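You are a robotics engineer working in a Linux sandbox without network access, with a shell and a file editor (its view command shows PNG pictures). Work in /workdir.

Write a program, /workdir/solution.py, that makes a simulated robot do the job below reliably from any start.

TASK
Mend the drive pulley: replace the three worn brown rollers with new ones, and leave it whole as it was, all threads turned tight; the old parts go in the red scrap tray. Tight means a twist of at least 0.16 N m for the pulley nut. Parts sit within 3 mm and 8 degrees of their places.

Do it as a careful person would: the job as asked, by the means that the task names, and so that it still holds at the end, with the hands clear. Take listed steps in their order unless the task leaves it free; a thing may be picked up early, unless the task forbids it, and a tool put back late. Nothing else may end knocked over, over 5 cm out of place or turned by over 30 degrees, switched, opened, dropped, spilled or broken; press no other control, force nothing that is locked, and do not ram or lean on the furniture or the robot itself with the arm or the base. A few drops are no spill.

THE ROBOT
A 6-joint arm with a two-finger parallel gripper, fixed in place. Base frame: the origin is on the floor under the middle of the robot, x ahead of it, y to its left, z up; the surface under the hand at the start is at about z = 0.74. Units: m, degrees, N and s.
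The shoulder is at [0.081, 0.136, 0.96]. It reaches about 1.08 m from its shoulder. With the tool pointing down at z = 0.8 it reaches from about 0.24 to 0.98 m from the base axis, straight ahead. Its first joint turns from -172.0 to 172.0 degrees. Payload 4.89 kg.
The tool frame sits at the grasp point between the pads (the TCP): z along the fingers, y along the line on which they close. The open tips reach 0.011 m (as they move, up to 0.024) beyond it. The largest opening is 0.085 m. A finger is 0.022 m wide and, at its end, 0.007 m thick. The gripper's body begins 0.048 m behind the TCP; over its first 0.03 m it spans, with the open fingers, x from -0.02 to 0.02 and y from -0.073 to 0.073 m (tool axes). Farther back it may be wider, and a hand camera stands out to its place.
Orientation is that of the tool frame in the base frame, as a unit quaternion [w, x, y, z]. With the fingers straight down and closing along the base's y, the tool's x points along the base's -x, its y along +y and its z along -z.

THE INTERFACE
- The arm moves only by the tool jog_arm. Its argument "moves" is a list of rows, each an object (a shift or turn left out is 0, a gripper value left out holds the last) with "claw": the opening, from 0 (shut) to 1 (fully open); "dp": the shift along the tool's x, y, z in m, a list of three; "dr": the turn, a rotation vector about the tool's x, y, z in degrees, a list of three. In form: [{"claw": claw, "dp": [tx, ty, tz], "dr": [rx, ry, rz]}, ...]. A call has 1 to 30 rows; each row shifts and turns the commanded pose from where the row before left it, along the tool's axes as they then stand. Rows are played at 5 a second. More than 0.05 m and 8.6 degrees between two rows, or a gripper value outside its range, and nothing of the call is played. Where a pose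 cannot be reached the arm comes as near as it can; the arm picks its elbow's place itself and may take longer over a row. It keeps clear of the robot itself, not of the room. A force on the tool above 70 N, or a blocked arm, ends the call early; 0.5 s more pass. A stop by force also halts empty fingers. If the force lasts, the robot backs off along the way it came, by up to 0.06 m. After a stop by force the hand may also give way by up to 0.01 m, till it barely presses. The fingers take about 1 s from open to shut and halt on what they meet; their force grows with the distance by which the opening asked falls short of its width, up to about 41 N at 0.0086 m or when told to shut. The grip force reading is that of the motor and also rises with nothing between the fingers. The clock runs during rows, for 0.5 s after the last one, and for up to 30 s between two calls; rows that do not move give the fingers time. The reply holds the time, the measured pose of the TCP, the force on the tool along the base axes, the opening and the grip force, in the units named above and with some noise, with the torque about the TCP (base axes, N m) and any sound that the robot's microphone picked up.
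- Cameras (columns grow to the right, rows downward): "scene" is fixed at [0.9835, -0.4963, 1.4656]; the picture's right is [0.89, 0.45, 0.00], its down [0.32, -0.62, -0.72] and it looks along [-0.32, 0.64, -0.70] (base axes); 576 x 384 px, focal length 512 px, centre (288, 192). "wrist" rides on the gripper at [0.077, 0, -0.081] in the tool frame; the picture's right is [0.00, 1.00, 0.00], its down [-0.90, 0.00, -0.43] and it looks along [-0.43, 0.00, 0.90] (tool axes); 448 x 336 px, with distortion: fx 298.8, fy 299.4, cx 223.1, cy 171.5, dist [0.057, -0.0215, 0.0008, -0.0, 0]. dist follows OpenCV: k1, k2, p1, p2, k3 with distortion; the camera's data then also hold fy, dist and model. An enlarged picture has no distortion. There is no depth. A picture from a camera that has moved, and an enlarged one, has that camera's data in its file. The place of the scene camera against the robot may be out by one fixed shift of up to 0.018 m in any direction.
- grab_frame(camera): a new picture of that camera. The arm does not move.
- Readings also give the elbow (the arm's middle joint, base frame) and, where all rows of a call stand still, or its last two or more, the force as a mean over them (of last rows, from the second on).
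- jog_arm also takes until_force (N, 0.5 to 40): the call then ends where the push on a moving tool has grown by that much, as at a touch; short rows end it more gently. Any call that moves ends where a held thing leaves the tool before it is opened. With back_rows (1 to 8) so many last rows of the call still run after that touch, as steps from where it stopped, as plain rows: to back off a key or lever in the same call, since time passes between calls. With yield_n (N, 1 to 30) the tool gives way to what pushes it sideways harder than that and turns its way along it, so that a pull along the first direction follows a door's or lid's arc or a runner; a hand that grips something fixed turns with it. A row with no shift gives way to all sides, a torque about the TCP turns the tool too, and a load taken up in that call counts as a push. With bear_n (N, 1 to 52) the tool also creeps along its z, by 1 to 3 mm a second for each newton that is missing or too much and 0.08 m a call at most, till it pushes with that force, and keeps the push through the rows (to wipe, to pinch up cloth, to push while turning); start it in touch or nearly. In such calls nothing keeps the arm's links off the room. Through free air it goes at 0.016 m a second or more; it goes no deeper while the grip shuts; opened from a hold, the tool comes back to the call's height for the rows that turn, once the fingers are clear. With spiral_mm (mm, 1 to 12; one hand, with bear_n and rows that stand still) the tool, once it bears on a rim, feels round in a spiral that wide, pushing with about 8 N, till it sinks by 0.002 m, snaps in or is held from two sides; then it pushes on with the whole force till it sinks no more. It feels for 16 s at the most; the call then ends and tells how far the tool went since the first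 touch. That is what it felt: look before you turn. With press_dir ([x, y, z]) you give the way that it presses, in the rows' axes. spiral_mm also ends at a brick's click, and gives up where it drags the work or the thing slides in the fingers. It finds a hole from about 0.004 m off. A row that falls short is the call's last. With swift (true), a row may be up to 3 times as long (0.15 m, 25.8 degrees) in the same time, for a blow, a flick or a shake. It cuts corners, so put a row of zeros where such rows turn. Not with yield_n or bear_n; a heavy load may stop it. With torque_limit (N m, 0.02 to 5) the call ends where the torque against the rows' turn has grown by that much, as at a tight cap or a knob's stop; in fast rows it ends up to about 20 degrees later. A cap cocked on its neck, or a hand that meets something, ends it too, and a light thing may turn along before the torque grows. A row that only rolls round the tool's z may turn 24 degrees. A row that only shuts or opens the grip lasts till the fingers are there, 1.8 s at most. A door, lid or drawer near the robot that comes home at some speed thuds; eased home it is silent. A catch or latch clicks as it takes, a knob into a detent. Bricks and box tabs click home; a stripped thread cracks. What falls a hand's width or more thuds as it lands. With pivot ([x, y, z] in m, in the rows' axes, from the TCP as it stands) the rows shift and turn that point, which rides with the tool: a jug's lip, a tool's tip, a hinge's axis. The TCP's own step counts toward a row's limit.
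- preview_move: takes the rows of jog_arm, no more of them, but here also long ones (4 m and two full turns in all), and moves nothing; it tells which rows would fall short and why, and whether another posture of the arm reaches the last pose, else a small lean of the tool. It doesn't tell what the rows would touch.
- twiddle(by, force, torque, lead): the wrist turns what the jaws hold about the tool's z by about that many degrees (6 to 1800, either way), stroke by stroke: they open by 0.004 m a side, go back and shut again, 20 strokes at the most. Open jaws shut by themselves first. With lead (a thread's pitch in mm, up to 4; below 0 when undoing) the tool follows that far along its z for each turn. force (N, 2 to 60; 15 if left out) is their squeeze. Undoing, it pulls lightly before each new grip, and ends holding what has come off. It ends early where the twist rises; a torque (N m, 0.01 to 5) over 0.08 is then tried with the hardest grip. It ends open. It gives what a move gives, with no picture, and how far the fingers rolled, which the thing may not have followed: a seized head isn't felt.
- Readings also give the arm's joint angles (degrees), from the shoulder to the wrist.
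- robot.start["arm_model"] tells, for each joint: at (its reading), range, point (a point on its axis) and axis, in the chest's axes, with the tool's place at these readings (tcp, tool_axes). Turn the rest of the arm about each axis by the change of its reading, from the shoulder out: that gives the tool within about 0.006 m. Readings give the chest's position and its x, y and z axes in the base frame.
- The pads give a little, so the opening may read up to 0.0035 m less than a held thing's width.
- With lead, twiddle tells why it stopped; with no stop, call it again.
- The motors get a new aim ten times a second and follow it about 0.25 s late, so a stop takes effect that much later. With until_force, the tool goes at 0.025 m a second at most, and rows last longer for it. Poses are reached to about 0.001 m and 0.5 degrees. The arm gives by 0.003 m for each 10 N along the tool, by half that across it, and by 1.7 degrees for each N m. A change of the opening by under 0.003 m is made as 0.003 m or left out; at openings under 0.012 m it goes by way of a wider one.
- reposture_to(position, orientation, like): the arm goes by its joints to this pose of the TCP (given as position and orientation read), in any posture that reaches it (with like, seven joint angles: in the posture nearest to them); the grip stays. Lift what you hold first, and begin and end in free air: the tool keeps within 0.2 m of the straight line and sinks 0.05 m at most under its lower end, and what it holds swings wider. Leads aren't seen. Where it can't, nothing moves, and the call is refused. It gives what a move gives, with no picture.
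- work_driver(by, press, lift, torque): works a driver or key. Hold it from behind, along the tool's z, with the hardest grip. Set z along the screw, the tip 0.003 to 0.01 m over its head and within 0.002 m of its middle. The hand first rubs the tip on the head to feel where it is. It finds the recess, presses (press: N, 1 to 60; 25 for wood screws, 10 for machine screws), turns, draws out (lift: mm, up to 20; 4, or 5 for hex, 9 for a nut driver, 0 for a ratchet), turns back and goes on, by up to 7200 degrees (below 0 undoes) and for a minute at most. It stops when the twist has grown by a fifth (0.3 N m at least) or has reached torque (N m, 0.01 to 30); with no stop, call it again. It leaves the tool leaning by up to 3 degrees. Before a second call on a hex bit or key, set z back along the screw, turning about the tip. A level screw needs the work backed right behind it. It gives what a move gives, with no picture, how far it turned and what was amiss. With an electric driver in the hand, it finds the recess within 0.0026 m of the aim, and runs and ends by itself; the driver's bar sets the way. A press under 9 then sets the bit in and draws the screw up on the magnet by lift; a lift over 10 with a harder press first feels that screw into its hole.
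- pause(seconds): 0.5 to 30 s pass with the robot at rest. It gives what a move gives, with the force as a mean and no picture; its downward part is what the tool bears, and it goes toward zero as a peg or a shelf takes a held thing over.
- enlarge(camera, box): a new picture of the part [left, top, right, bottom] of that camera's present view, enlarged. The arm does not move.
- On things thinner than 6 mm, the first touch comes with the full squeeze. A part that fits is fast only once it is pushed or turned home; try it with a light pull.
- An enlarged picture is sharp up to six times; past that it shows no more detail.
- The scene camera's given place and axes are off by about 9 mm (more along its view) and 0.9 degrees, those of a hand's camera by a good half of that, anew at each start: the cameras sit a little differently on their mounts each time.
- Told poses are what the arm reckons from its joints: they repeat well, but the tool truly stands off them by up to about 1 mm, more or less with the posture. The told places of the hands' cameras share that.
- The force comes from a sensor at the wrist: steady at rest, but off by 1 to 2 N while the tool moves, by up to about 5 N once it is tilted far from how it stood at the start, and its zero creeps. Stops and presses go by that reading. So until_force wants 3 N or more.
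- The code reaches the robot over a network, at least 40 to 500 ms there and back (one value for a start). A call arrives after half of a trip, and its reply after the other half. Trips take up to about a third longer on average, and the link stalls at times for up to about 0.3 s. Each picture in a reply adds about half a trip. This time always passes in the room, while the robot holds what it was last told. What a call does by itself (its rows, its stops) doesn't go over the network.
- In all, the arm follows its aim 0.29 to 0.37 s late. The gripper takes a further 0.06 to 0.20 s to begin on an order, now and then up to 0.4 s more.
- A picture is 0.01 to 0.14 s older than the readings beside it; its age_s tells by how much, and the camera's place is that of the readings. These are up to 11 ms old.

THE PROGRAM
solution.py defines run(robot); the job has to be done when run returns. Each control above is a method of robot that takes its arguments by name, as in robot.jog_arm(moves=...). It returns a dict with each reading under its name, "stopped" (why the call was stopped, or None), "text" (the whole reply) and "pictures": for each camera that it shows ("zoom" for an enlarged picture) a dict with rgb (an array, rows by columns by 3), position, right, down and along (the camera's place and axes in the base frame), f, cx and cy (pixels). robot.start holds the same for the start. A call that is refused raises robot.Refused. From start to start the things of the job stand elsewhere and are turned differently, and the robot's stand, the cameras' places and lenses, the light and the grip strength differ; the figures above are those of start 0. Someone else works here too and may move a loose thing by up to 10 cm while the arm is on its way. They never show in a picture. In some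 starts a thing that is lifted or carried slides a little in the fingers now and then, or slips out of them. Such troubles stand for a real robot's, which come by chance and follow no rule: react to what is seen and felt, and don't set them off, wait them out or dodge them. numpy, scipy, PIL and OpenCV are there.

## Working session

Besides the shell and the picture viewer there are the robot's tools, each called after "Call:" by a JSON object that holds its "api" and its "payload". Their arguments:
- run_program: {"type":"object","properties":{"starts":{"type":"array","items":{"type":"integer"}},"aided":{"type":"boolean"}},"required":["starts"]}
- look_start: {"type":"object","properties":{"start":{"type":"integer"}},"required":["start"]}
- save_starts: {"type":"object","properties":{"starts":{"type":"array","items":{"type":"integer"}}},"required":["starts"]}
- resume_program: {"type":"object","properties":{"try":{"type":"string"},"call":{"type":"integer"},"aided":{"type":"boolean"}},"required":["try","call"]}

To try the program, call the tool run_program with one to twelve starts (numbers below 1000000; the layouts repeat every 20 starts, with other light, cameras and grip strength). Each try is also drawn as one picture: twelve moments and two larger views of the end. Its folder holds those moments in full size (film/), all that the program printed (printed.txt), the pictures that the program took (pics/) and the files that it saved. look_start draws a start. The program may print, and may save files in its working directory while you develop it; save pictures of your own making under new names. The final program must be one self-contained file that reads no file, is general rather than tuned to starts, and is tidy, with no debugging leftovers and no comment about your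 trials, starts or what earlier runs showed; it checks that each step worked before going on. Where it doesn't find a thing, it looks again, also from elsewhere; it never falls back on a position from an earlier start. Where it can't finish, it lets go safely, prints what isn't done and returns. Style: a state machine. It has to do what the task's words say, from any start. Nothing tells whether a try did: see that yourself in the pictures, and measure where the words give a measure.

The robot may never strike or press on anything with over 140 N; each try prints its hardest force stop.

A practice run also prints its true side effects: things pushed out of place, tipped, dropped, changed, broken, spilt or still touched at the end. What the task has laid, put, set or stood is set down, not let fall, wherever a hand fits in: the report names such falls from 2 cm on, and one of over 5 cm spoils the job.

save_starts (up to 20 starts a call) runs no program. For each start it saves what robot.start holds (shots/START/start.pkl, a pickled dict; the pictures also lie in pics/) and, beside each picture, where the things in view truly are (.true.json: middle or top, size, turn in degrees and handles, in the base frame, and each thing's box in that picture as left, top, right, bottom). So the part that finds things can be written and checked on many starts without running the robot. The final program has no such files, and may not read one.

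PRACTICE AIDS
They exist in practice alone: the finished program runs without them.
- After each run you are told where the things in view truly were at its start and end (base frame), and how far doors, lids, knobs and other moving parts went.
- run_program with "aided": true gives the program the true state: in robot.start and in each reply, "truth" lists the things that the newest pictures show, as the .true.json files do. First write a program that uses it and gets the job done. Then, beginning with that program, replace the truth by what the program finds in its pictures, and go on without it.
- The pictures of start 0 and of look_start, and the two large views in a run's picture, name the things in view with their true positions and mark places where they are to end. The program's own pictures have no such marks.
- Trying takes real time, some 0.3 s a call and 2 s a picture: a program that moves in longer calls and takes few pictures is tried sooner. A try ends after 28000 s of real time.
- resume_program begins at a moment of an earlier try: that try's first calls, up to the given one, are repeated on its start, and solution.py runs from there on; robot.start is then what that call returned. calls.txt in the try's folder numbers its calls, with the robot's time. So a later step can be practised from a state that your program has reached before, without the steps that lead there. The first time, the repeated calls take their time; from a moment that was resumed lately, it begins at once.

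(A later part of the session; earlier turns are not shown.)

```bash
cd /workdir && cat src/e_job.py
```

```text
# ----------------------------------------------------------------------------------------------------------- the job

HIGH, LOW, TRAVEL = 320.0, 160.0, 136.0     # heights of the TCP over the bench: overview, close view, carrying
TRIES = 15                                  # at one step
SETBACKS = 6                                # bumps and failed checks in all


@dataclass(eq=False)
class Part:
    kind: Kind
    pose: Pose = None           # where it was last seen or set down
    seat: Pose = None           # its place on the pulley
    seated: bool = False
    spot: np.ndarray = None     # the place on the mat that is kept for it
    doubts: tuple = ()          # places where it seemed to lie, but was not confirmed or not got


@dataclass(eq=False)
class Step:
    part: Part
    goal: str                   # 'mat', 'tray' or 'pulley'
    tries: int = 0
    misses: tuple = ()          # the tool's poses in which it did not get the part, or not set it down

    def __str__(self):
        return f'{self.part.kind.name} to the {self.goal}'


@dataclass
class Hold:
    tool: Pose
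    cost: float = 0.0
    width: float = 0.0          # of the part between the fingers
    opening: float = 0.0
    aside: float = None         # if the part cannot be fitted from this hold: the tilt at which it is set down anew


def sits(pose, seat):
    return length(pose.p - seat.p) < 3 and length(np.cross(pose.z, seat.z)) < math.sin(math.radians(7))


def holds_on(kind, pose):
    """The ways to take a part: as it is fitted, or so as to bring it nearer or to topple it the right way up."""
    def hold(y, z, tilt, width, depth):
        tool = Pose.from_axes(pose.p, y, z).turned(y * tilt)
        return tool.moved(-tool.z * (tip_reach(width) - depth))

    if kind.rolls:
        axes = [(y, unit(y * y[2] - Z)) for y in (pose.z, -pose.z)]
    else:
        z = pose.z if kind.two_way and pose.z[2] < 0 else -pose.z
        z = -Z if angle_between(z, -Z) < 6 else z
        axes = [(unit(np.cross(z, pose.R @ bearing(spin))), z) for spin in np.arange(90, 450, kind.period or 30)]
    for y, z in axes if misfit(kind, pose.z) < (40 if kind.radius < 20 else 65) else ():
        for tilt in 0, 15, -15, 28, -28:
            tool = hold(y, z, tilt, kind.width, kind.depth - (0 if kind.rolls else abs(tilt) / 7))
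            yield Hold(tool, 15 * abs(tilt), kind.width, kind.opening, None if kind.rolls else tilt or None)
    if kind.radius < 20:
        across = unit(np.cross(Z, pose.z))
        for y in (across, -across) if abs(pose.z[2]) < 0.9 else map(bearing, range(0, 360, 30)):
            for tilt, aside in (0, 0), (25, 25), (-25, -25), (-25, 45), (0, 48), (45, -25):
                after = misfit(kind, turn(y * (aside - tilt)) @ pose.z)
                if after < topple_angle(kind) - 8 or 90 < after < misfit(kind, pose.z) - 65:
                    tool = hold(y, -Z, tilt, 2 * kind.radius, 1.5)
                    yield Hold(tool, 300 + 2 * abs(tilt) + 3 * after, 2 * kind.radius, 2 * kind.radius + 9, aside)


def makeshift_holds(kind, pose):
    """Holds of any turn and depth, good only for getting a small part out of a tight place."""
    surface = join(ring(kind.radius, height) for height in np.linspace(-kind.half, kind.half, 11)).at(pose).points
    square = Pose.from_axes(pose.p, unit(level(pose.z) + 0.01 * X), -Z)
    for yaw, lean, tilt in product(range(0, 360, 15), (0, 12, -12), (0, 20, -20)):
        tool = Pose(pose.p, square.R @ turn(Z * yaw) @ turn(X * lean + Y * tilt))
        x, y, z = tool.inverse().apply(surface).T
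        width, skew = np.ptp(y), abs(wrap(angle_between(tool.y, pose.z), 90))
        places = list(product((0, 5, -5), (1.5, -1, -3.5)))
        if abs(tool.y @ pose.z) > 0.9:          # its flat ends may also be pinched with a corner of the fingers
            places += product((10, -10, 14, -14), (1.5, -1, -3.5, -5))
        for shift, depth in places:
            out_of_reach = width - np.ptp(np.append(y[(abs(x - shift) < 10) & (z < depth - 1.5)], 0))
            if out_of_reach < 2.5 and skew < 35:
                cost = 600 + 150 * out_of_reach + 5 * skew + 8 * abs(shift) - 15 * depth + 2 * math.hypot(lean, tilt)
                place = tool.moved(tool.x * shift - tool.z * (tip_reach(width) - depth))
                yield Hold(place, cost, width, width + 4, 0.0)


class Job:
    """The state machine: each state is a method that does one thing, checks it, and returns the next state."""

    def __init__(self, robot):
        self.robot = robot
        self.arm = Arm(robot)
        self.eyes = Eyes(robot, self.arm)
        self.bench = BENCH
        self.pulley = None
        self.mat = None
        self.overviews = []
        self.nut, self.spacer, self.plate, self.tray = (Part(kind) for kind in (NUT, SPACER, PLATE, TRAY))
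        self.parts = [self.nut, self.spacer, self.plate, self.tray]
        self.rollers, self.scrapped = [], []    # those that belong in the pulley, and those that are in the tray
        self.steps = [Step(part, 'mat') for part in (self.nut, self.spacer, self.plate)]
        self.stages = [('open the pulley', self.inspect), ('change the rollers', self.check_rollers),
                       ('close the pulley and tighten its nut', self.check_all)]    # each ends with a check
        self.setbacks = 0
        self.threaded = True                    # the nut is on its thread
        self.first_shot = None                  # the shot in which the present part was found
        self.hold = None                        # how it is taken
        self.held = None                        # its pose in the tool's frame
        self.aim = None                         # the tool's pose for setting it down
        self.idle_push = 0.0                    # the force reading with nothing touched

    def run(self):
        state = self.find_pulley
        while state:
            try:
                state = state()
            except Slipped:
                state = self.after_slip
            except Bumped:
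                state = self.after_bump
            except (Stuck, self.robot.Refused) as reason:
                state = self.when_stuck(reason)

    @property
    def step(self):
        return self.steps[0]

    @property
    def part(self):
        return self.steps[0].part

    def count_try(self):
        self.step.tries += 1
        if self.step.tries > TRIES:
            raise Stuck(f'too many tries at bringing the {self.step}')

    def count_setback(self, what):
        self.setbacks += 1
        if self.setbacks > SETBACKS:
            raise Stuck(what)

    # ------------------------------------------------------------------------------------------------- what is where

    def look(self, target, height, half, roll=None, slant=8.0):
        """Go to that height over the target and take a shot of it."""
        roll = np.clip(roll_of(self.arm.pose), -100, 100) if roll is None else roll
        view = self.eyes.viewpoint(target, self.bench + height, roll, slant)
        self.arm.travel(view, self.bench + TRAVEL, opening=FULL_OPENING, settle=True)
        return self.eyes.wrist(target, half)

    def surroundings(self, part):
        """The solids of all known things but this one."""
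        others = [other.kind.shape.at(other.pose) for other in self.parts if other is not part and other.pose]
        return join([HOUSING.at(self.pulley), *others]).plain()

    def pockets(self):
        """The poses of rollers in the six pockets."""
        return [Pose.from_axes(self.pulley.p + POCKET_RADIUS * out + POCKET_HEIGHT * Z, Z, np.cross(Z, out))
                for out in map(bearing, self.pulley.yaw + np.arange(0, 360, 60))]

    def in_pocket(self, pose):
        return any(sits(pose, pocket) for pocket in self.pockets())

    def over_pulley(self, place, margin=0.0):
        return length(level(place - self.pulley.p)) < RIM_RADIUS + margin

    def in_tray(self, place):
        return np.all(np.abs(self.tray.pose.inverse().apply(place)) < (60, 50, 25))

    def ruled_out(self, place, part):
        """Whether another small part is known to be at that place, or this one has thrice been sought there in vain."""
        others = [other for other in self.parts
                  if other is not part and other.pose and max(other.kind.radius, part.kind.radius) < 20]
        taken = any(length((other.pose.p - place) * (1, 1, other.kind is not part.kind)) < 11 for other in others)
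        return taken or sum(length(level(place - doubt)) < 30 for doubt in part.doubts) > 2

    def free_spot(self, part):
        others = [other for other in self.parts if other is not part]
        filled = [(other.pose.p, 1.4 * other.kind.radius) for other in others if other.pose]
        filled += [(other.spot, 1.4 * other.kind.radius) for other in others if other.spot is not None]
        for place in self.mat.free_places(part.kind.radius + 8, filled):
            if within_reach(tool_pose(place + Z * 60, 0)):
                return place
        raise Stuck(f'there is no room on the mat for the {part.kind.name}')

    def hints(self, part, shots, centre, half):
        """Places where the shots show something like the part, the likeliest first."""
        kind, found = part.kind, []
        for shot in shots:
            found += spots(shot, kind, np.append(centre[:2], self.bench + kind.half + 4), half, 8)
            if part is not self.tray and self.over_pulley(centre, half):
                floor = PLATE.seat - 4.7 if self.plate.seated else POCKET_HEIGHT if kind.radius < 20 else RIM_TOP + 10
                found += spots(shot, kind, self.pulley.p + Z * (floor + kind.half + 4), RIM_RADIUS + kind.radius, 8)
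        places = []
        for score, place in sorted(found, key=lambda spot: -spot[0]):
            new = all(length(place - other) > 1.5 * kind.radius for other in places) and not self.ruled_out(place, part)
            on_top, within = place[2] > self.bench + 30, self.over_pulley(place)
            if new and on_top == within and (self.mat.near(place) or score > STRIKING):
                places.append(place)
        return places

    def sightings(self, part):
        """Places to look at for the part, each with the height to look from: where it was, then wherever it seems."""
        centre = part.pose.p if part.pose else self.pulley.p
        if part.pose:
            yield centre, TRAVEL if part.kind.radius < 20 else LOW + 36
        else:
            yield from ((place, HIGH) for place in self.hints(part, self.overviews, centre, 360)[:2])
        for roll, half in (0, 140), (0, 400), (120, 400), (-120, 400):
            shot = self.look(centre, HIGH, half, roll, 20)
            yield from ((place, HIGH) for place in self.hints(part, [shot], centre, half)[:3])
        yield from ((place, HIGH) for place in self.hints(part, [self.eyes.scene()], self.pulley.p, 500)[:3])

    def candidates(self, part, shot, place):
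        """Coverage, pose and shot for each thing near that place that may be the part."""
        kind, hiders = part.kind, self.surroundings(part)
        if part.pose and length(part.pose.p - place) < 1:
            yield *match_turned(shot, kind, part.pose, 5, ON_A_LEVEL, hiders), shot
        for spot in self.hints(part, [shot], place, kind.radius + 30)[:2]:
            close = self.eyes.wrist(spot, 1.4 * kind.radius + 10)
            for pocket in self.pockets() if kind.rolls else ():
                if length(level(pocket.p - spot)) < 10:
                    yield *match(close, kind.shape, [pocket], 2, ON_A_LEVEL, hiders), close
            floors = spot[2] - kind.half - np.array([4, 13] if kind.rolls and self.over_pulley(spot) else [4])
            ways = (resting_turns(kind), LYING), (leaning_turns(kind), ANYWHERE)
            for floor, (turns, spread) in product(floors, ways):
                poses = [Pose(close.on_level(close.project(spot), floor + rest_height(kind, R)), R) for R in turns]
                coverage, pose = match(close, kind.shape, poses, 4 + kind.radius / 4, spread, hiders)
                if coverage > FAINT:
                    yield *match_turned(close, kind, pose, 2, spread, hiders), close

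    def recognise(self, part, shot, place):
        """If the part shows near that place, note its pose and return the shot that shows it best."""
        best = 0, None, None
        for coverage, pose, close in self.candidates(part, shot, place):
            in_pulley = part.kind.rolls and self.over_pulley(pose.p)    # there its colour tells more than its edges
            least, tinge = (SEEN - 0.1, 2 * TINGE) if in_pulley else (SEEN, TINGE)
            alike = coverage > max(least, best[0]) and close.colour_share(part.kind, pose) > tinge
            if alike and not self.ruled_out(pose.p, part):
                best = coverage + 0.1, pose, close
                if coverage > SURE:
                    break
        if best[1]:
            self.note(part, best[1])
        return best[2]

    def find(self, part, roll=None):
        """Look for the part until it is seen, note its pose, and return the shot."""
        for place, height in self.sightings(part):
            shot = self.recognise(part, self.look(place, height, part.kind.radius + 35, roll), place)
            if shot:
                return shot
        if part.doubts:
            part.doubts = ()
            return self.find(part, roll)
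        raise Stuck(f'the {part.kind.name} is nowhere to be seen')

    def look_into_tray(self):
        """Find the tray and the scrapped rollers in it, and return those that do not show there."""
        shot = self.find(self.tray)
        places = [place for _, place in spots(shot, WORN, self.tray.pose.p + Z * TRAY_FLOOR, 60, len(self.scrapped))]
        return [roller for roller in self.scrapped
                if not any(self.recognise(roller, shot, place) for place in [roller.pose.p, *places])]

    def note(self, part, pose):
        """Take the pose as the part's, turned as nearly like its last one as its symmetry allows."""
        period = part.kind.period
        if part.pose and period:
            options = [Pose(pose.p, pose.R @ turn(Z * spin)) for spin in np.arange(0, 360, period)]
            pose = min(options, key=lambda option: angle_between(option.x, part.pose.x))
        if part is self.tray:
            for roller in self.scrapped:
                roller.pose = pose * part.pose.inverse() * roller.pose
        part.pose = pose

    def feel_top(self):
        """Touch the top of the nut, and tell how much higher it is than expected."""
        touch = tool_pose(self.pulley.p + Z * (NUT.seat + NUT.half + tip_reach(0)), 0)
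        self.arm.travel(touch.moved(Z * 22), self.bench + TRAVEL, opening=0)
        left = self.arm.feel(touch, 10, force=3.0)
        self.arm.move(touch.moved(Z * 25))
        if left is None:
            raise Stuck('the pulley nut is not where the pictures show it')
        return left

    # ------------------------------------------------------------------------------------------------------ the stages
< truncated lines 288-494 >
...nd.width else (2 * kind.half - 2, width + 3)
        if not least < self.arm.width < most:
            self.arm.open(max(self.hold.opening, self.arm.width + 5))
            return False
        self.arm.grip, self.part.doubts = self.arm.width, ()
        held = self.arm.pose.inverse() * self.part.pose
        axis = Y * np.sign(held.z[1]) if kind.rolls and self.arm.width < kind.width + 1.5 else held.z * (1, 0, 1)
        self.held = held.moved(-Y * held.p[1]).turned(swing(held.z, axis))
        return True

    def comes_free(self):
        """Lift the held part gently out of a tight place; if it sticks, let go of it."""
        if self.arm.play([{'dp': (Z @ self.arm.pose.R * 0.003).tolist()}] * 5, until_force=15.0):
            return True
        self.arm.open(max(self.hold.opening, self.arm.width + 4))
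        return False

    def grasp(self):
        part, tool = self.part, self.hold.tool
        self.line_up(tool, self.hold.opening)
        left = self.arm.feel(tool, 0) or 0.0
        deep = left < (2.5 if part.seated else 3.5)
        shallow = not deep and not part.seated and self.step.misses and left < rest_height(part.kind, part.pose.R)
        if (deep or shallow) and self.close_on_part():
            if part is self.nut and self.threaded:
                return self.unscrew if self.step.goal == 'mat' else self.screw_on
            if part.seated or not self.over_pulley(tool.p) or self.comes_free():
                return self.set_aside if shallow and self.hold.aside is None else self.carry
        self.step.misses += (tool,)
        if not self.over_pulley(part.pose.p):
            part.doubts += (part.pose.p,)
        if part.kind.rolls and len(self.step.misses) > 1:
            part.seated = False
        self.arm.move(self.hover(tool))
        return self.locate

    # ------------------------------------------------------------------------------------------------- setting it down

    @property
    def goal(self):
        """Where the held part goes next."""
        return self.step.goal if self.hold.aside is None or self.step.goal == 'tray' else 'aside'

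    def holds_at_seat(self):
        """The ways to bring the held part into its seat: one for each turn that its symmetry allows."""
        kind, seat = self.part.kind, self.part.seat
        for spin in np.arange(0, 360, 180 if kind.rolls else kind.period or 30):
            if kind.period:
                tool = Pose(seat.p, seat.R @ turn(Z * spin) @ self.held.R.T)
            else:
                tool = Pose.from_axes(seat.p, turn(Z * spin) @ (seat.z if kind.rolls else Y), -Z)
            axis = tool.R @ self.held.z
            tool = tool.turned(swing(axis, seat.z * np.sign(axis @ seat.z)))
            yield Hold(tool.moved(-tool.R @ self.held.p), 150 if kind is PLATE and spin else 0)

    def holds_over(self, floor, tilts):
        """The ways to set the held part on that place."""
        for yaw in range(0, 360, 30):
            for tilt in tilts:
                R = Pose.from_axes(floor, bearing(yaw), -Z).R @ turn(Y * tilt)
                middle = floor + Z * rest_height(self.part.kind, R @ self.held.R)
                yield Hold(Pose(middle - R @ self.held.p, R), 10 * abs(tilt))

    def place_in_tray(self):
        """The nearest place on the tray's floor that is clear of what lies there and of what the hand has met."""
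        self.look_into_tray()
        filled = [roller.pose.p for roller in self.scrapped] + [miss.p for miss in self.step.misses]

        def merit(place):
            return min([30] + [length(level(place - other)) for other in filled]) - length(place - SHOULDER) / 100

        places = [self.tray.pose.apply(np.array([x, y, 0.0])) for x in (-32, 0, 32) for y in (-18, 18)]
        return np.append(max(places, key=merit)[:2], self.bench + TRAY_FLOOR)

    def carry(self):
        """Lift the part clear and bring it over its goal."""
        part, here = self.part, self.arm.pose
        part.seated = False
        if here.p[2] < self.bench + TRAVEL - 3:
            self.arm.move(drawn_in(here.raised_to(self.bench + TRAVEL + 2)))
        if self.goal == 'pulley':
            holds = self.holds_at_seat()
        elif self.goal == 'tray':
            holds = self.holds_over(self.place_in_tray(), range(-30, 31, 10))
        else:
            part.spot = self.free_spot(part) if part.spot is None else part.spot
            holds = self.holds_over(part.spot, [self.hold.aside or 0])
        roll = -ROLL_LIMIT if part is self.nut and self.goal == 'pulley' else 0.0
        self.aim = self.roomiest(holds, self.arm.width + 5, roll).tool
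        over = self.aim.moved(-self.aim.z * 28)
        if self.goal == 'pulley' and not part.kind.rolls:
            over = self.aim.moved(Z * (SHAFT_TOP + 8 + part.kind.half - part.kind.seat))
        self.arm.travel(over, self.bench + TRAVEL, settle=True)
        return self.align if self.goal == 'pulley' else self.set_down

    def set_aside(self):
        """Have the held part set on the mat, to be taken anew."""
        self.hold.aside = 0.0
        return self.carry

    def align(self):
        """See how the part sits in the fingers, where it may have slid, and line it up with its seat."""
        kind, tool = self.part.kind, self.arm.pose
        expected, hiders = tool * self.held, self.surroundings(self.part)
        shot = self.eyes.wrist(expected.p, kind.radius + 12)
        coverage, pose = match(shot, kind.shape, [expected], 1, (0.7, 0.4, 0.3, 0.3, 0.5, 2), hiders, tool.R)
        for slide in () if kind.rolls else (0, 3, 6):
            other = match_turned(shot, kind, expected.moved(tool.z * slide), 6, (4, 0.5, 3, 1, 10, 5), hiders, tool.R)
            if other[0] > coverage + 0.04:
                coverage, pose = other
        if coverage > FAINT:
            self.held = tool.inverse() * pose
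        if misfit(kind, pose.z) > 8 or coverage < SEEN - 0.1 and not kind.rolls:
            return self.set_aside
        self.aim = min((hold.tool for hold in self.holds_at_seat()), key=lambda aim: angle_between(aim.x, self.aim.x))
        return self.start_nut if kind is NUT else self.fit_in

    def feel_for_seat(self, aim, beyond, slack, force):
        """Lower the held part, shifting and turning it a little where it lands early; tell whether it got there."""
        for x, y, spin in (0, 0, 0), (0, 1, 1), (0, -1, -1), (1, 0, 2), (-1, 0, -2), (2, 0, 0), (-2, 0, 0):
            self.idle_push = self.arm.push
            left = self.arm.feel(aim.moved(0.9 * level(x * aim.x + y * aim.y)).turned(Z * spin), beyond, force, -Z)
            if left is not None and left < slack:
                return True
            self.arm.move(self.arm.pose.moved(Z * 6))
        return False

    def fit_in(self):
        kind = self.part.kind
        if self.feel_for_seat(self.aim, 7, 4.0 if kind.rolls else 2.2, 4.5 if kind.rolls else 7.0):
            return self.release
        return self.set_aside

    def set_down(self):
        part = self.part
        left = self.arm.feel(self.aim, 8, 4.5)
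        if left is not None and left < 8:
            return self.release
        self.count_try()
        self.arm.shut()
        if self.goal == 'tray':
            self.step.misses += (self.aim,)
        else:
            self.mat.block(part.spot, part.kind.radius + 10)
            part.spot = None
        return self.carry

    def release(self):
        """Let go, draw back, and see that the part lies where it should."""
        part, kind, goal = self.part, self.part.kind, self.goal
        part.pose = self.arm.pose * self.held
        self.arm.open(self.arm.width + (4.5 if goal == 'pulley' and kind.rolls else 9))
        self.arm.move(self.hover(self.arm.pose), settle=True)
        if goal == 'aside':
            return self.locate
        shot = self.eyes.wrist(part.pose.p, kind.radius + 14)
        expected = part.pose.raised_to((self.aim * self.held).p[2])
        coverage, pose = match_known(shot, kind, expected, 6, (4, 4, 0, 2, 2, 6), self.surroundings(part))
        if coverage > FAINT:
            self.note(part, pose)
        if goal == 'pulley':
            part.seated = coverage > FAINT and sits(pose, part.seat)
            return self.step_done if part.seated else self.locate
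        if goal == 'tray':
            if shot.colour_share(TRAY, part.pose) < 0.4:
                return self.locate
            self.scrapped.append(part)
        return self.step_done

    # --------------------------------------------------------------------------------------------------------- the nut

    def stroke(self, roll, step, axis=Z, **options):
        """Turn the held nut along its thread up to that roll, and follow its pose; tell whether it got there."""
        before = roll_of(self.arm.pose)
        whole = self.arm.play(screw_rows(roll - before, step, axis), **options)
        turned = roll_of(self.arm.pose) - before
        self.nut.pose = self.nut.pose.turned(-Z * turned).moved(-Z * PITCH * turned / 360)
        return whole

    def on_thread(self):
        """Pull lightly at the held nut, and tell whether the thread holds it."""
        height = self.arm.pose.p[2]
        for pulls in range(1, 7):
            self.arm.play([{'dp': [0.0, 0.0, -0.002]}] + still(1))
            if self.arm.pose.p[2] > height + 2.5:
                break
            if self.arm.push < self.idle_push - 3.0:
                self.arm.play([{'dp': [0.0, 0.0, 0.002 * min(pulls, 2)]}])
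                return True
        return False

    def leave_nut(self):
        self.arm.open(NUT.opening)
        self.arm.move(self.hover(self.arm.pose))

    def regrip(self):
        """Open, turn the hand back, and take the nut anew; tell whether it is held by its flats."""
        self.arm.open(NUT.opening)
        self.hold = self.best_hold()
        self.arm.move(self.hold.tool)
        if self.close_on_part():
            return True
        self.arm.move(self.hover(self.hold.tool))
        return False

    def unscrew(self):
        self.stroke(-ROLL_LIMIT, 23)
        self.threaded = self.on_thread()
        if not self.threaded:
            return self.carry
        if self.nut.pose.p[2] > self.bench + SHAFT_TOP + 2 * NUT.half:
            raise Stuck('the pulley nut does not come off')
        return self.unscrew if self.regrip() else self.locate

    def start_nut(self):
        """Rest the nut on the end of the thread and turn it till the thread holds it."""
        aim = self.aim.moved(Z * THREAD_LENGTH)
        for _ in range(3):
            if not self.feel_for_seat(aim, 4, 2.0, 4.0):
                break
            self.nut.pose = Pose(self.nut.seat.p + Z * THREAD_LENGTH, (self.arm.pose * self.held).R)
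            self.arm.play([{'dp': [0.0, 0.0, 0.001]}])
            self.stroke(ROLL_LIMIT, 8, -self.held.z, pivot=(self.held.p / 1000).tolist(), torque_limit=0.15)
            self.threaded = self.nut.seated = self.on_thread()
            if self.threaded:
                self.nut.pose = Pose.upright(self.nut.pose.p, self.nut.pose.yaw)
                return self.screw_on if self.regrip() else self.locate
            self.arm.move(self.arm.pose.moved(Z * 8), aim.moved(Z * 12))
        return self.set_aside

    def screw_on(self):
        gap = self.nut.pose.p[2] - self.nut.seat.p[2]
        if gap < -4:
            raise Stuck('the pulley nut turns without getting tight')
        if self.stroke(ROLL_LIMIT, 23 if gap > 2.2 else 8, torque_limit=0.1 if gap < 3 else 0.15):
            return self.screw_on if self.regrip() else self.locate
        if self.nut.pose.p[2] - self.nut.seat.p[2] < 3:
            return self.tighten
        self.count_setback('the pulley nut binds on its thread')
        self.steps.insert(0, Step(self.nut, 'mat'))
        return self.unscrew if self.regrip() else self.locate

    def tighten(self):
        """Turn on in small steps till the twist is well over the least that counts as tight."""
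        if roll_of(self.arm.pose) > ROLL_LIMIT - 60 and not self.regrip():
            return self.locate
        last = 0.0
        for _ in range(18):
            self.stroke(roll_of(self.arm.pose) + 3, 4)
            slipping = self.arm.width > self.arm.grip + 1.0
            if min(last, self.arm.twist) > (1.3 * TIGHT if slipping else TIGHTEN_TO):
                self.leave_nut()
                return self.step_done
            last = self.arm.twist
        return self.screw_on if self.regrip() else self.locate

    # -------------------------------------------------------------------------------------------- troubles and endings

    def after_slip(self):
        """Guess where the lost part has fallen: back into its seat, or to the bench below the hand."""
        part = self.part
        pose = self.arm.pose * self.held
        if part is self.nut and self.threaded:
            self.leave_nut()
            return self.locate
        part.seated = False
        if length(level(pose.p - part.seat.p)) < 8:
            part.pose = Pose(part.seat.p + Z * (THREAD_LENGTH if part is self.nut else 0), pose.R)
        else:
            part.pose = pose.raised_to(self.bench + rest_height(part.kind, pose.R))
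        return self.locate

    def after_bump(self):
        self.count_setback('the hand keeps meeting something on its way')
        self.arm.move(drawn_in(self.arm.pose.raised_to(max(self.arm.pose.p[2] + 20, self.bench + TRAVEL))))
        if self.arm.grip:
            return self.carry
        return self.next_step if self.mat else self.find_pulley

    def when_stuck(self, reason):
        """A worn roller that has fallen into the tray may stay there if it cannot be taken again."""
        if self.steps and self.step.goal == 'tray' and not self.arm.grip and self.in_tray(self.part.pose.p):
            self.scrapped.append(self.part)
            return self.step_done
        return self.give_up(reason)

    def clear_hand(self):
        here = self.arm.pose
        self.arm.move(drawn_in(here.raised_to(max(here.p[2], self.bench + LOW + 60))))

    def finish(self):
        self.clear_hand()
        print('Done: the worn rollers are in the tray, the new ones are in, and the pulley nut is tight.')

    def give_up(self, reason):
        """Say what is not done, set down what the hand holds, and take the hand away."""
        print(f'Not finished: {reason}.')
        print('Stages not done:', '; '.join(name for name, _ in self.stages))
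        print('Steps left of the first of them:', '; '.join(map(str, self.steps)) or 'its check')
        with suppress(Slipped, Bumped, Stuck, self.robot.Refused):
            if self.arm.grip and not (self.part is self.nut and self.threaded):
                self.step.goal = 'mat'
                self.carry()
                self.arm.feel(self.aim, 10, 4.5)
            if self.arm.grip:
                self.arm.open(self.arm.width + 9)
            self.clear_hand()


def run(robot):
    Job(robot).run()
```

```bash
cd /workdir && sed -n 284,500p src/e_job.py
```

```text
            raise Stuck('the pulley nut is not where the pictures show it')
        return left

    # ------------------------------------------------------------------------------------------------------ the stages

    def find_pulley(self):
        middle = np.append(SHOULDER[:2], self.bench + PLATE.seat)
        guesses = [place for _, place in spots(self.eyes.scene(), PULLEY, middle, 950, 3)]
        for guess in guesses + [middle + 650 * bearing(angle) for angle in (0, -30, 30, -60, 60, -90, 90)]:
            shot = self.look(guess, HIGH, 300, 0, 20)
            for _, place in spots(shot, PULLEY, guess, 300, 2):
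                coverage, pose = match_afar(self.look(place, HIGH, 80, 0, 20), PULLEY, Pose(place), 25, LYING)
                if coverage > SEEN - 0.1:
                    self.pulley = Pose.upright(np.append(pose.p[:2], self.bench), pose.yaw)
                    return self.survey
        raise Stuck('the drive pulley is nowhere to be seen')

    def calibrate(self, close):
        """Correct the poses of the pulley and the wrist camera together; tell how well the close shots then agree."""
        shots, plate = close + self.overviews, self.pulley.raised_to(self.bench + PLATE.seat)
        starts = [match_afar(shot, PULLEY, plate, 25, LYING)[1] for shot in shots]
        plate, fix = fit(shots, PULLEY.shape, plate, (20, 20, 0, 0, 0, 5, 6, 6, 10, 1, 1, 1), starts=starts)
        self.pulley = plate.moved(-Z * PLATE.seat)
        self.eyes.fix *= fix
        for shot in shots:
            shot.camera *= fix
        return min(shot.coverage(PULLEY.shape, plate) for shot in close)

    def survey(self):
        """See the pulley from three sides, feel its height, and so learn where it and the wrist camera truly are."""
        plate, close, self.overviews = self.pulley.moved(Z * PLATE.seat), [], []
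        for roll, heights in (120, (HIGH, LOW)), (-120, (LOW, HIGH)), (0, (HIGH, LOW)):
            for height in heights:
                shot = self.look(plate.p, height, 300 if height == HIGH else 68, roll, 15 if height == HIGH else 24)
                (self.overviews if height == HIGH else close).append(shot)
        self.calibrate(close)
        self.bench += self.feel_top()
        if self.calibrate(close) < SURE and self.calibrate(close) < FAINT:
            self.count_setback('the views of the pulley do not agree')
            self.eyes.fix = Pose()
            return self.find_pulley
        self.mat = Mat(self.overviews, self.pulley.p)
        for part in self.plate, self.spacer, self.nut:
            part.pose = part.seat = self.pulley.moved(Z * part.kind.seat)
            part.seated, part.spot = True, self.free_spot(part)
        self.nut.pose = match_turned(close[-1], NUT, self.nut.seat, 1, ON_A_LEVEL)[1]
        return self.next_step

    def look_inside(self, roll):
        return self.look(self.pulley.p + Z * POCKET_HEIGHT, LOW, 68, roll, 10)

    def inspect(self):
        """Look into the open pulley, find the worn rollers and the tray, and plan the exchange."""
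        pockets, hiders = self.pockets(), HOUSING.at(self.pulley).plain()
        for roll in None, 60, -60:
            shot = self.look_inside(roll)
            shares = [shot.colour_share(WORN, pocket, hiders) for pocket in pockets]
            order = np.argsort(shares)[::-1]
            if shares[order[2]] > 2 * shares[order[3]] + 0.1:
                break
        else:
            raise Stuck('the worn rollers cannot be told from the others')
        self.find(self.tray)
        worn, sound = ([Part(kind, pockets[i], pockets[i], True) for i in sorted(numbers)]
                       for kind, numbers in ((WORN, order[:3]), (SOUND, order[3:])))
        new = [Part(NEW, seat=roller.seat) for roller in worn]
        self.parts += worn + sound + new
        self.rollers = sound + new
        self.steps = [Step(roller, 'tray') for roller in worn] + [Step(roller, 'pulley') for roller in new]
        return self.stage_done

    def lies_well(self, roller):
        """Whether the roller shows in its pocket, and not rather with one end up on the pocket's wall."""
        kind, seat, hiders = roller.kind, roller.seat, self.surroundings(roller)
        shot = self.eyes.wrist(seat.p, kind.radius + 14)
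        coverage, pose = match_known(shot, kind, seat, 3, ON_A_LEVEL, hiders)
        cocked = [seat.moved(Z * 2).turned(np.cross(seat.z, Z) * tilt) for tilt in (18, -18, 35, -35)]
        rival = match(shot, kind.shape, cocked, 3, (3, 3, 1, 5, 5, 5), hiders)[0]
        return coverage > max(FAINT, rival - 0.12) and sits(pose, seat)

    def check_rollers(self):
        """See that all six rollers lie in their pockets, and plan the closing."""
        astray = self.rollers
        for roll in None, 60, -60:
            self.look_inside(roll)
            astray = [roller for roller in astray if not self.lies_well(roller)]
            if not astray:
                self.steps = [Step(part, 'pulley') for part in (self.plate, self.spacer, self.nut)]
                return self.stage_done
        self.count_setback('a roller does not stay in its pocket')
        for roller in astray:
            roller.seated = False
            self.steps.append(Step(roller, 'pulley'))
        return self.next_step

    def check_all(self):
        """Feel that the nut stands as low as it did at first, and see that the worn rollers are still in the tray."""
        if self.feel_top() > 1.5:
            self.steps = [Step(self.nut, 'mat'), Step(self.nut, 'pulley')]
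        else:
            for roller in self.look_into_tray():
                self.find(roller)
            self.steps = [Step(roller, 'tray') for roller in self.scrapped if not self.in_tray(roller.pose.p)]
            self.scrapped = [roller for roller in self.scrapped if self.in_tray(roller.pose.p)]
        if not self.steps:
            return self.finish
        self.count_setback('the work does not pass its check')
        return self.next_step

    def next_step(self):
        return self.locate if self.steps else self.stages[0][1]

    def stage_done(self):
        self.stages.pop(0)
        return self.next_step

    def step_done(self):
        self.steps.pop(0)
        return self.next_step

    # --------------------------------------------------------------------------------------------------- taking a part

    def roomiest(self, holds, opening, roll=0.0):
        """Of the holds that the arm can get to, the cheapest, counting also roll and lack of room for the hand."""
        around, best, lowest = self.surroundings(self.part), None, math.inf

        def room(hold, tool):
            points = tool.apply(hand_points(hold.opening or opening))
            heights = points[:, 2] - self.bench
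            return min(around.distance(points[heights < SHAFT_TOP + 8]), heights.min())

        holds = [hold for hold in holds if abs(roll_of(hold.tool)) < ROLL_LIMIT and within_reach(hold.tool)]
        costs = [hold.cost + abs(roll_of(hold.tool) - roll) for hold in holds]
        for cost, hold in sorted(zip(costs, holds), key=lambda pair: pair[0]):
            if cost < lowest:
                cost += np.interp(room(hold, hold.tool), (-20, -1, 0, 3), (7000, 1200, 250, 0))
                if cost < lowest and room(hold, self.hover(hold.tool)) > 1:
                    best, lowest = hold, cost
        if not best:
            raise Stuck(f'the hand has no room to bring the {self.step}')
        return best

    def hover(self, tool):
        """The tool's pose drawn back along its axis, to where the fingers are clear of the part and of the shaft."""
        back = 30.0
        if self.over_pulley(tool.p):
            back = max(back, min(70.0, self.bench + SHAFT_TOP + 26 - tool.p[2]))
        return tool.moved(-tool.z * back)

    def best_hold(self, roll=None):
        """The hold to use on the present part; the threaded nut is taken so as to leave the wrist a long stroke."""
        part, pose = self.part, self.part.pose
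        if part.seated and part.kind.rolls:     # the fingers pass between the guide fin and the next rollers
            inwards = (1.2, 2.0, 0.4)[len(self.step.misses) % 3]
            pose = pose.moved(inwards * unit(level(self.pulley.p - pose.p)))
        holds = [hold for hold in holds_on(part.kind, pose) if not (part.seated and hold.cost)]
        if part.kind.radius < 20 and not part.seated and (self.step.misses or self.over_pulley(pose.p, 25)):
            holds += makeshift_holds(part.kind, pose)
        for hold in holds:
            hold.cost += sum(200 for miss in self.step.misses if length(miss.p - hold.tool.p) < 4
                             and abs(miss.y @ hold.tool.y) > 0.95)
        if roll is None and part is self.nut and self.threaded:
            roll = ROLL_LIMIT if self.step.goal == 'mat' else -ROLL_LIMIT
        return self.roomiest(holds, 0, roll or 0.0)

    def line_up(self, tool, opening=None):
        """Get onto the line along which the tool goes to that pose."""
        here = self.arm.pose
        over = tool.moved(-tool.z * np.clip((tool.p - here.p) @ tool.z, 20, 70))
        wider = opening and abs(opening - self.arm.width) > 2.5
        if wider or length(over.p - here.p) > 4 or length(turn_vector(over.R.T @ here.R)) > 4:
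            self.arm.travel(over, self.bench + TRAVEL, opening=opening if wider else None)

    def locate(self):
        self.count_try()
        part, roll = self.part, (-100, None, 100)[self.step.tries % 3]      # each try looks from another side
        if not part.seated:
            self.first_shot = self.find(part, roll)
            if self.arm.pose.p[2] > self.bench + HIGH - 10:     # seen from afar only
                self.first_shot = self.find(part, roll)
            part.seated = part.kind.rolls and self.in_pocket(part.pose)
        return self.approach

    def approach(self):
        """Hover over the part and take a second look, which gives its height and shows that it is still there."""
        part, kind = self.part, self.part.kind
        hold = self.best_hold()
        self.arm.travel(self.hover(hold.tool), self.bench + TRAVEL, opening=hold.opening, settle=True)
        shot, hiders = self.eyes.wrist(part.pose.p, kind.radius + 14), self.surroundings(part)
        if part.seated:
            coverage, pose = match_known(shot, kind, part.pose, 3, ON_A_LEVEL, hiders)
            if part is self.nut:
                pose = Pose(part.pose.p, pose.R)
            there = coverage > FAINT and (not kind.rolls or self.in_pocket(pose))
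        else:
            coverage, pose = match_both(self.first_shot, shot, kind, part.pose, hiders)
            there = coverage > (SEEN if self.step.tries < 3 else SEEN - 0.1) and not self.ruled_out(pose.p, part)
        if not there:
            part.doubts += (part.pose.p,)
            part.seated = part is self.nut and self.threaded
            return self.locate
        self.note(part, pose)
        self.hold = self.best_hold(roll_of(hold.tool))
        return self.grasp

    def close_on_part(self):
        """Shut the fingers, and tell whether they have the part as planned."""
        kind, width = self.part.kind, self.hold.width
        self.idle_push = self.arm.push
        self.arm.shut()
        least, most = (width - 1.5, width + 1.5) if width == kind.width else (2 * kind.half - 2, width + 3)
        if not least < self.arm.width < most:
            self.arm.open(max(self.hold.opening, self.arm.width + 5))
            return False
        self.arm.grip, self.part.doubts = self.arm.width, ()
        held = self.arm.pose.inverse() * self.part.pose
        axis = Y * np.sign(held.z[1]) if kind.rolls and self.arm.width < kind.width + 1.5 else held.z * (1, 0, 1)
```

```bash
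cd /workdir && cat src/c_vision.py
```

```text
# ------------------------------------------------------------------------------------------------------------ vision

ON_A_LEVEL = (6, 6, 0, 0, 0, 10)            # how far a pose may be off: shifts and turns along x, y and z
LYING = (6, 6, 3, 3, 3, 10)
ANYWHERE = (6, 6, 15, 12, 12, 12)
FAINT, SEEN, SURE = 0.4, 0.65, 0.8          # coverage needed of a thing where it is expected, elsewhere, beyond doubt
TINGE = 0.15                                # the least share of a thing's place in a picture that shows its colour
STRIKING = 0.15                             # the score from which a spot is worth a look wherever it lies


def tones(rgb):
    """Warmth and greenness, which do not depend on the brightness."""
    return np.log(np.maximum(rgb, 0) + 4.0) @ np.array([[1.0, -1.0], [0.0, 2.0], [-1.0, -1.0]])


def likeness(rgb, colour):
    """1 where the colour is within the given ranges, falling to 0 outside them."""
    low, high = np.transpose(colour)
    tone = tones(rgb)
    return np.exp(-(np.maximum(np.maximum(low - tone, tone - high), 0) ** 2).sum(-1) / 0.12 ** 2)


def gradients(rgb, blur):
    image = cv2.GaussianBlur(np.sqrt(np.maximum(rgb, 0)), (0, 0), blur)
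    return [cv2.Sobel(image, cv2.CV_32F, dx, 1 - dx, scale=1 / 8) for dx in (1, 0)]


def grain(gx, gy):
    """The size of gradient that the camera's noise explains."""
    return max(0.04, 2.5 * float(np.percentile(np.sqrt((gx ** 2 + gy ** 2).sum(-1)), 30)))


def direction_field(rgb, blur):
    """Per pixel a complex number: twice the angle of the edge's normal, with a size near 1 where the edge is clear."""
    gx, gy = gradients(rgb, blur)
    return ((gx + 1j * gy) ** 2).sum(-1) / ((gx ** 2 + gy ** 2).sum(-1) + (1.5 * grain(gx, gy)) ** 2)


def sample(image, pixels, how=cv2.INTER_LINEAR):
    return cv2.remap(image, pixels[..., 0].astype(np.float32), pixels[..., 1].astype(np.float32), how,
                     borderMode=cv2.BORDER_REPLICATE)


class Shot:
    """A picture without distortion, the pose of its camera, and the fingers that were in front of it."""

    def __init__(self, picture, camera, hand):
        self.rgb = picture['rgb'].astype(np.float32)
        self.f, self.centre = picture['f'], np.array([picture['cx'], picture['cy']]) - 0.5
        self.size = np.array(self.rgb.shape[1::-1])
        self.camera, self.hand = camera, hand
        self.gx, self.gy = gradients(self.rgb, 0.8)
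        self.grain = grain(self.gx, self.gy)

    def project(self, points, fix=Pose()):
        local = (self.camera * fix).inverse().apply(points)
        return self.centre + self.f * local[..., :2] / np.maximum(local[..., 2:], 1.0)

    def scale(self, point):
        """Pixels for each mm at that point."""
        return self.f / length(point - self.camera.p)

    def on_level(self, pixel, height):
        ray = self.camera.R @ np.append((pixel - self.centre) / self.f, 1.0)
        return self.camera.p + ray * (height - self.camera.p[2]) / ray[2]

    def shows(self, points, hiders=Shape(), fix=Pose()):
        pixels = self.project(points, fix)
        inside = np.all((pixels > 2) & (pixels < self.size - 3), -1)
        return inside & ~(self.hand + hiders).hides(points, (self.camera * fix).p)

    def outline(self, shape, pose, hiders, fix=Pose()):
        """The shape's visible edge points, with their pixels and their normals in the picture; crowds are thinned."""
        points, tangents = shape.outline(pose.inverse().apply((self.camera * fix).p))
        pixels = self.project(pose.apply(points), fix)
        run = self.project(pose.apply(points + 0.1 * tangents), fix) - pixels
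        size = np.linalg.norm(run, axis=1)
        keep = self.shows(pose.apply(points), hiders, fix) & (size > 0.04 * self.scale(pose.p))
        keep[keep] = ~np.triu(cdist(pixels[keep], pixels[keep]) < self.scale(pose.p), 1).any(0)
        return points[keep], pixels[keep], run[keep, ::-1] * (1, -1) / size[keep, None]

    def edges(self, pixels, normals, reach):
        """For each pixel, how far along its normal the likeliest edge lies; nan where there is none."""
        if not len(pixels):
            return np.zeros(0)
        steps = np.arange(-reach - 0.25, reach + 0.3, 0.25)
        tangents = normals[:, ::-1] * (1, -1)
        lanes = [(pixels + side * tangents)[:, None] + steps[:, None] * normals[:, None] for side in (-1.5, 0, 1.5)]
        gx, gy = (sum(sample(image, lane, cv2.INTER_CUBIC) for lane in lanes) / 3 for image in (self.gx, self.gy))
        nx, ny = normals.T[:, :, None, None]
        strength = np.sqrt(np.maximum(((gx * nx + gy * ny) ** 2 - 2 * (gx * ny - gy * nx) ** 2).sum(-1), 0))
        middle = strength[:, 1:-1]
        peaks = (middle > strength[:, :-2]) & (middle >= strength[:, 2:]) & (middle > self.grain)
        merit = peaks * np.sqrt(middle) * np.exp(-(steps[1:-1] / reach) ** 2)
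        return np.where(peaks.any(1), steps[1:-1][merit.argmax(1)], np.nan)

    def coverage(self, shape, pose, hiders=Shape()):
        """The share of the shape's visible edges that the picture bears out."""
        _, pixels, normals = self.outline(shape, pose, hiders)
        offsets = self.edges(pixels, normals, max(1.25, 0.35 * self.scale(pose.p)))
        return np.isfinite(offsets).sum() / max(len(offsets), 24)

    def colour_share(self, kind, pose, hiders=Shape()):
        """How much of the thing's place in the picture has the kind's colour."""
        steps = np.linspace(-0.7, 0.7, 9) * kind.radius
        points = pose.p + np.array([a * self.camera.x + b * self.camera.y for a in steps for b in steps])
        points += np.outer(np.ones(len(points)), unit(self.camera.p - pose.p) * kind.half)
        points = points[self.shows(points, hiders)]
        if not len(points):
            return 0.0
        return float(likeness(sample(self.rgb, self.project(points)[None]), kind.colour).mean())

    def flatten(self, centre, half, cell):
        """The picture laid on the level plane through centre: colours, places, and which of them are seen."""
        steps = np.arange(-half, half + cell / 2, cell)
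        places = centre + np.stack([*np.meshgrid(steps, steps), np.zeros((len(steps),) * 2)], -1)
        image = cv2.GaussianBlur(self.rgb, (0, 0), max(0.5, 0.4 * cell * self.scale(centre)))
        seen = self.shows(places.reshape(-1, 3)).reshape(places.shape[:2])
        return sample(image, self.project(places)), places, seen


def spots(shot, kind, centre, half, count):
    """Scores and places of the roundish patches of the kind's size and colour on the level plane through centre."""
    image, places, seen = shot.flatten(centre, half, kind.radius / 6)
    offsets = np.arange(-12, 13) / 6
    offsets = offsets + 1j * offsets[:, None]
    radii = np.abs(offsets)

    def mean(values, mask, weights=1.0):
        return cv2.filter2D(values.astype(np.float32), -1, mask * weights / mask.sum(), borderType=cv2.BORDER_CONSTANT)

    like, field = likeness(image, kind.colour) * seen, direction_field(image, 0.8) * seen
    patch = mean(like, radii < 0.8) - 0.5 * mean(like, (radii > 1.5) & (radii < 2))
    rim, doubled = (radii > 0.6) & (radii < 1.35), np.exp(2j * np.angle(offsets))
    roundness = mean(field.real, rim, doubled.real) + mean(field.imag, rim, doubled.imag)
    score = np.maximum(patch, 0) * np.maximum(roundness, 0)
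    peaks = (score == cv2.dilate(score, np.ones((9, 9), np.uint8))) & (score > 0.01)
    return sorted(zip(score[peaks], places[peaks]), key=lambda spot: -spot[0])[:count]


def slide(shot, shape, poses, span, hiders):
    """Slide each pose on its level by up to span to where it suits the picture; yield how well, and the new pose."""
    reach = span * shot.scale(poses[0].p)
    step = max(1.0, reach / 12)
    field = direction_field(shot.rgb, max(1.0, 0.6 * step))
    field = np.dstack([field.real, field.imag])
    steps = np.arange(-reach, reach + step / 2, step)
    shifts = np.stack(np.meshgrid(steps, steps), -1).reshape(-1, 2)
    for pose in poses:
        _, pixels, normals = shot.outline(shape, pose, hiders)
        if not len(pixels):
            yield 0.0, pose
            continue
        doubled = (normals[:, 0] + 1j * normals[:, 1]) ** 2
        values = sample(field, pixels + shifts[:, None])
        scores = (values[..., 0] @ doubled.real + values[..., 1] @ doubled.imag) / (len(pixels) + 20)
        yield scores.max(), Pose(shot.on_level(shot.project(pose.p) + shifts[scores.argmax()], pose.p[2]), pose.R)


def sweep(shot, shape, poses, span, hiders=Shape()):
    """The poses so slid, the best suited first."""
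    return [pose for _, pose in sorted(slide(shot, shape, poses, span, hiders), key=lambda result: -result[0])]


def fit(shots, shape, pose, spread, hiders=Shape(), axes=np.eye(3), starts=None):
    """Fit the shape's edges to the shots and return its pose and a correction of the camera's pose.

    spread tells how far the pose may be off: three shifts and three turns along the given axes, and six more for the
    camera if that is to be corrected too.  starts gives, for each shot, the pose at which to look for edges first.
    """
    prior = np.maximum(spread, 1e-3) ** -2.0
    change = np.zeros(len(spread))

    def model(values):
        fix = Pose(values[6:9], turn(values[9:])) if len(values) > 6 else Pose()
        return pose.moved(axes @ values[:3]).turned(axes @ values[3:6]), fix

    def residuals(values):
        part, fix = model(values)
        return np.concatenate([((shot.project(part.apply(points), fix) - targets) * normals).sum(1)
                               for shot, points, targets, normals in matches])

    for reach in (2, 3, 2.5, 2, 1.5) if starts else (5, 4, 3, 2, 1.5):
        part, fix = model(change)
        matches = []
        for shot, start in zip(shots, starts or [part] * len(shots)):
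            points, pixels, normals = shot.outline(shape, start, hiders, fix)
            offsets = shot.edges(pixels, normals, reach)
            found = np.isfinite(offsets)
            matches.append((shot, points[found], (pixels + offsets[:, None] * normals)[found], normals[found]))
        starts = None
        errors = residuals(change)
        slopes = np.column_stack([residuals(change + 0.01 * e) - errors for e in np.eye(len(change))]) / 0.01
        weights = np.ones(len(errors))
        for _ in range(5):
            weighted = slopes.T * weights / 2.0 ** 2
            step = -np.linalg.solve(weighted @ slopes + np.diag(prior), weighted @ errors + prior * change)
            weights = 1 / (1 + ((errors + slopes @ step) / (0.35 * reach)) ** 2)
        change += step
    return model(change)


def match(shot, shape, poses, span, spread, hiders=Shape(), axes=np.eye(3)):
    """The coverage and the pose of the best fit that begins near one of the poses."""
    fits = [fit([shot], shape, pose, spread, hiders, axes)[0] for pose in sweep(shot, shape, poses, span, hiders)[:3]]
    return max(((shot.coverage(shape, pose, hiders), pose) for pose in fits), key=lambda result: result[0])


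def match_turned(shot, kind, pose, span, spread, hiders=Shape(), axes=np.eye(3)):
    """The same for a thing near that pose, however it is turned about its own axis."""
    rough = sweep(shot, kind.shape, [pose], span, hiders)[0]
    poses = [Pose(rough.p, rough.R @ R) for R in spins(kind)]
    return match(shot, kind.shape, poses, min(span, 4), spread, hiders, axes)


def match_afar(shot, kind, pose, span, spread):
    """The same for a thing whose distance from the camera is not known well."""
    pose = match_turned(shot, kind, pose, span, spread)[1]
    sight = unit(pose.p - shot.camera.p)
    fits = [match(shot, kind.shape, [pose.moved(sight * farther)], 3, spread) for farther in range(-28, 29, 4)]
    return match_turned(shot, kind, max(fits, key=lambda result: result[0])[1], 3, spread)


def match_both(first, second, kind, pose, hiders):
    """The lesser coverage and the pose of a thing found in the first shot; in doubt, all its turns are tried."""
    shots, shape = (first, second), kind.shape

    def joint(starts):
        both = fit(shots, shape, starts[0], ANYWHERE, hiders, starts=starts)[0]
        return [match(shot, shape, [both], 1, (1, 1, 0, 0, 0, 0), hiders)[0] for shot in shots], both

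    fits = [joint([pose, match(second, shape, [pose], 10, LYING, hiders)[1]])]
    if min(fits[0][0]) < SURE and kind.radius < 20:
        poses = [Pose(pose.p, R) for R in all_turns(kind)]
        pairs = zip(slide(first, shape, poses, 6, hiders), slide(second, shape, poses, 10, hiders))
        pairs = sorted(pairs, key=lambda pair: -pair[0][0] - pair[1][0])
        fits += [joint([one, other]) for (_, one), (_, other) in pairs[:4]]
        fits = [joint([sweep(shot, shape, [rough], 2, hiders)[0] for shot in shots]) for _, rough in fits]
    coverages, pose = max(fits, key=lambda result: sum(result[0]))
    return min(coverages), pose


def match_known(shot, kind, pose, span, spread, hiders):
    """The same for a part that is expected at that pose; the coverage is 0 if what lies there has another colour."""
    coverage, pose = match(shot, kind.shape, [pose], span, spread, hiders)
    return coverage * (shot.colour_share(kind, pose) > TINGE), pose


class Mat:
    """A map of where the work mat round the pulley is bare, known by its prevailing, cool colour."""
    CELL = 3.0

    def __init__(self, shots, centre):
        flats = [shot.flatten(centre, 390, self.CELL) for shot in shots]
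        self.places = flats[0][1]
        self.radii = self.distances(centre)
        near = np.vstack([tones(image)[seen & (self.radii > 90) & (self.radii < 200)] for image, _, seen in flats])
        counts, *bins = np.histogram2d(*near.T, 50, [(-0.7, 0.2), (-0.35, 0.55)])
        peak = np.unravel_index(cv2.GaussianBlur(counts, (0, 0), 2).argmax(), counts.shape)
        tone = np.array([edges[i] + 0.009 for edges, i in zip(bins, peak)])
        bare = np.any([seen & (np.linalg.norm(tones(image) - tone, axis=-1) < 0.12) for image, _, seen in flats], 0)
        bare = (cv2.medianBlur(bare.astype(np.uint8), 5) > 0) & (self.radii > 90)
        patches = cv2.connectedComponents(bare.astype(np.uint8))[1]
        self.bare = bare & np.isin(patches, patches[bare & (self.radii < 130)])
        hull = cv2.convexHull(cv2.findNonZero((self.bare | (self.radii < 90)).astype(np.uint8)))
        self.outside = self.depth(cv2.fillConvexPoly(np.ones(bare.shape, np.uint8), hull, 0))
        self.border = (self.outside > 0) & (self.depth(~self.bare) < 30)

    def depth(self, mask):
        """For each place, how far it lies inside the mask."""
        return self.CELL * cv2.distanceTransform(mask.astype(np.uint8), cv2.DIST_L2, 5)

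    def distances(self, place):
        return np.linalg.norm(level(self.places - place), axis=-1)

    def near(self, place):
        distances = self.distances(place)
        return self.outside.flat[distances.argmin()] + distances.min() < 75

    def block(self, place, radius):
        self.bare &= self.distances(place) > radius

    def free_places(self, need, filled):
        """Places with that much room beside the filled circles: first those near the pulley, the robot, and no edge."""
        free = self.radii < 385
        for place, radius in filled:
            free &= self.distances(place) > radius
        cost = self.radii + 4 * np.maximum(max(need, 40) + 15 - self.depth(free & self.bare), 0)
        cost += np.maximum(self.distances(np.zeros(3)) - 820, 0)
        fits = self.depth(free & (self.bare | self.border)) > need
        return self.places[fits][np.argsort(cost[fits])]
```

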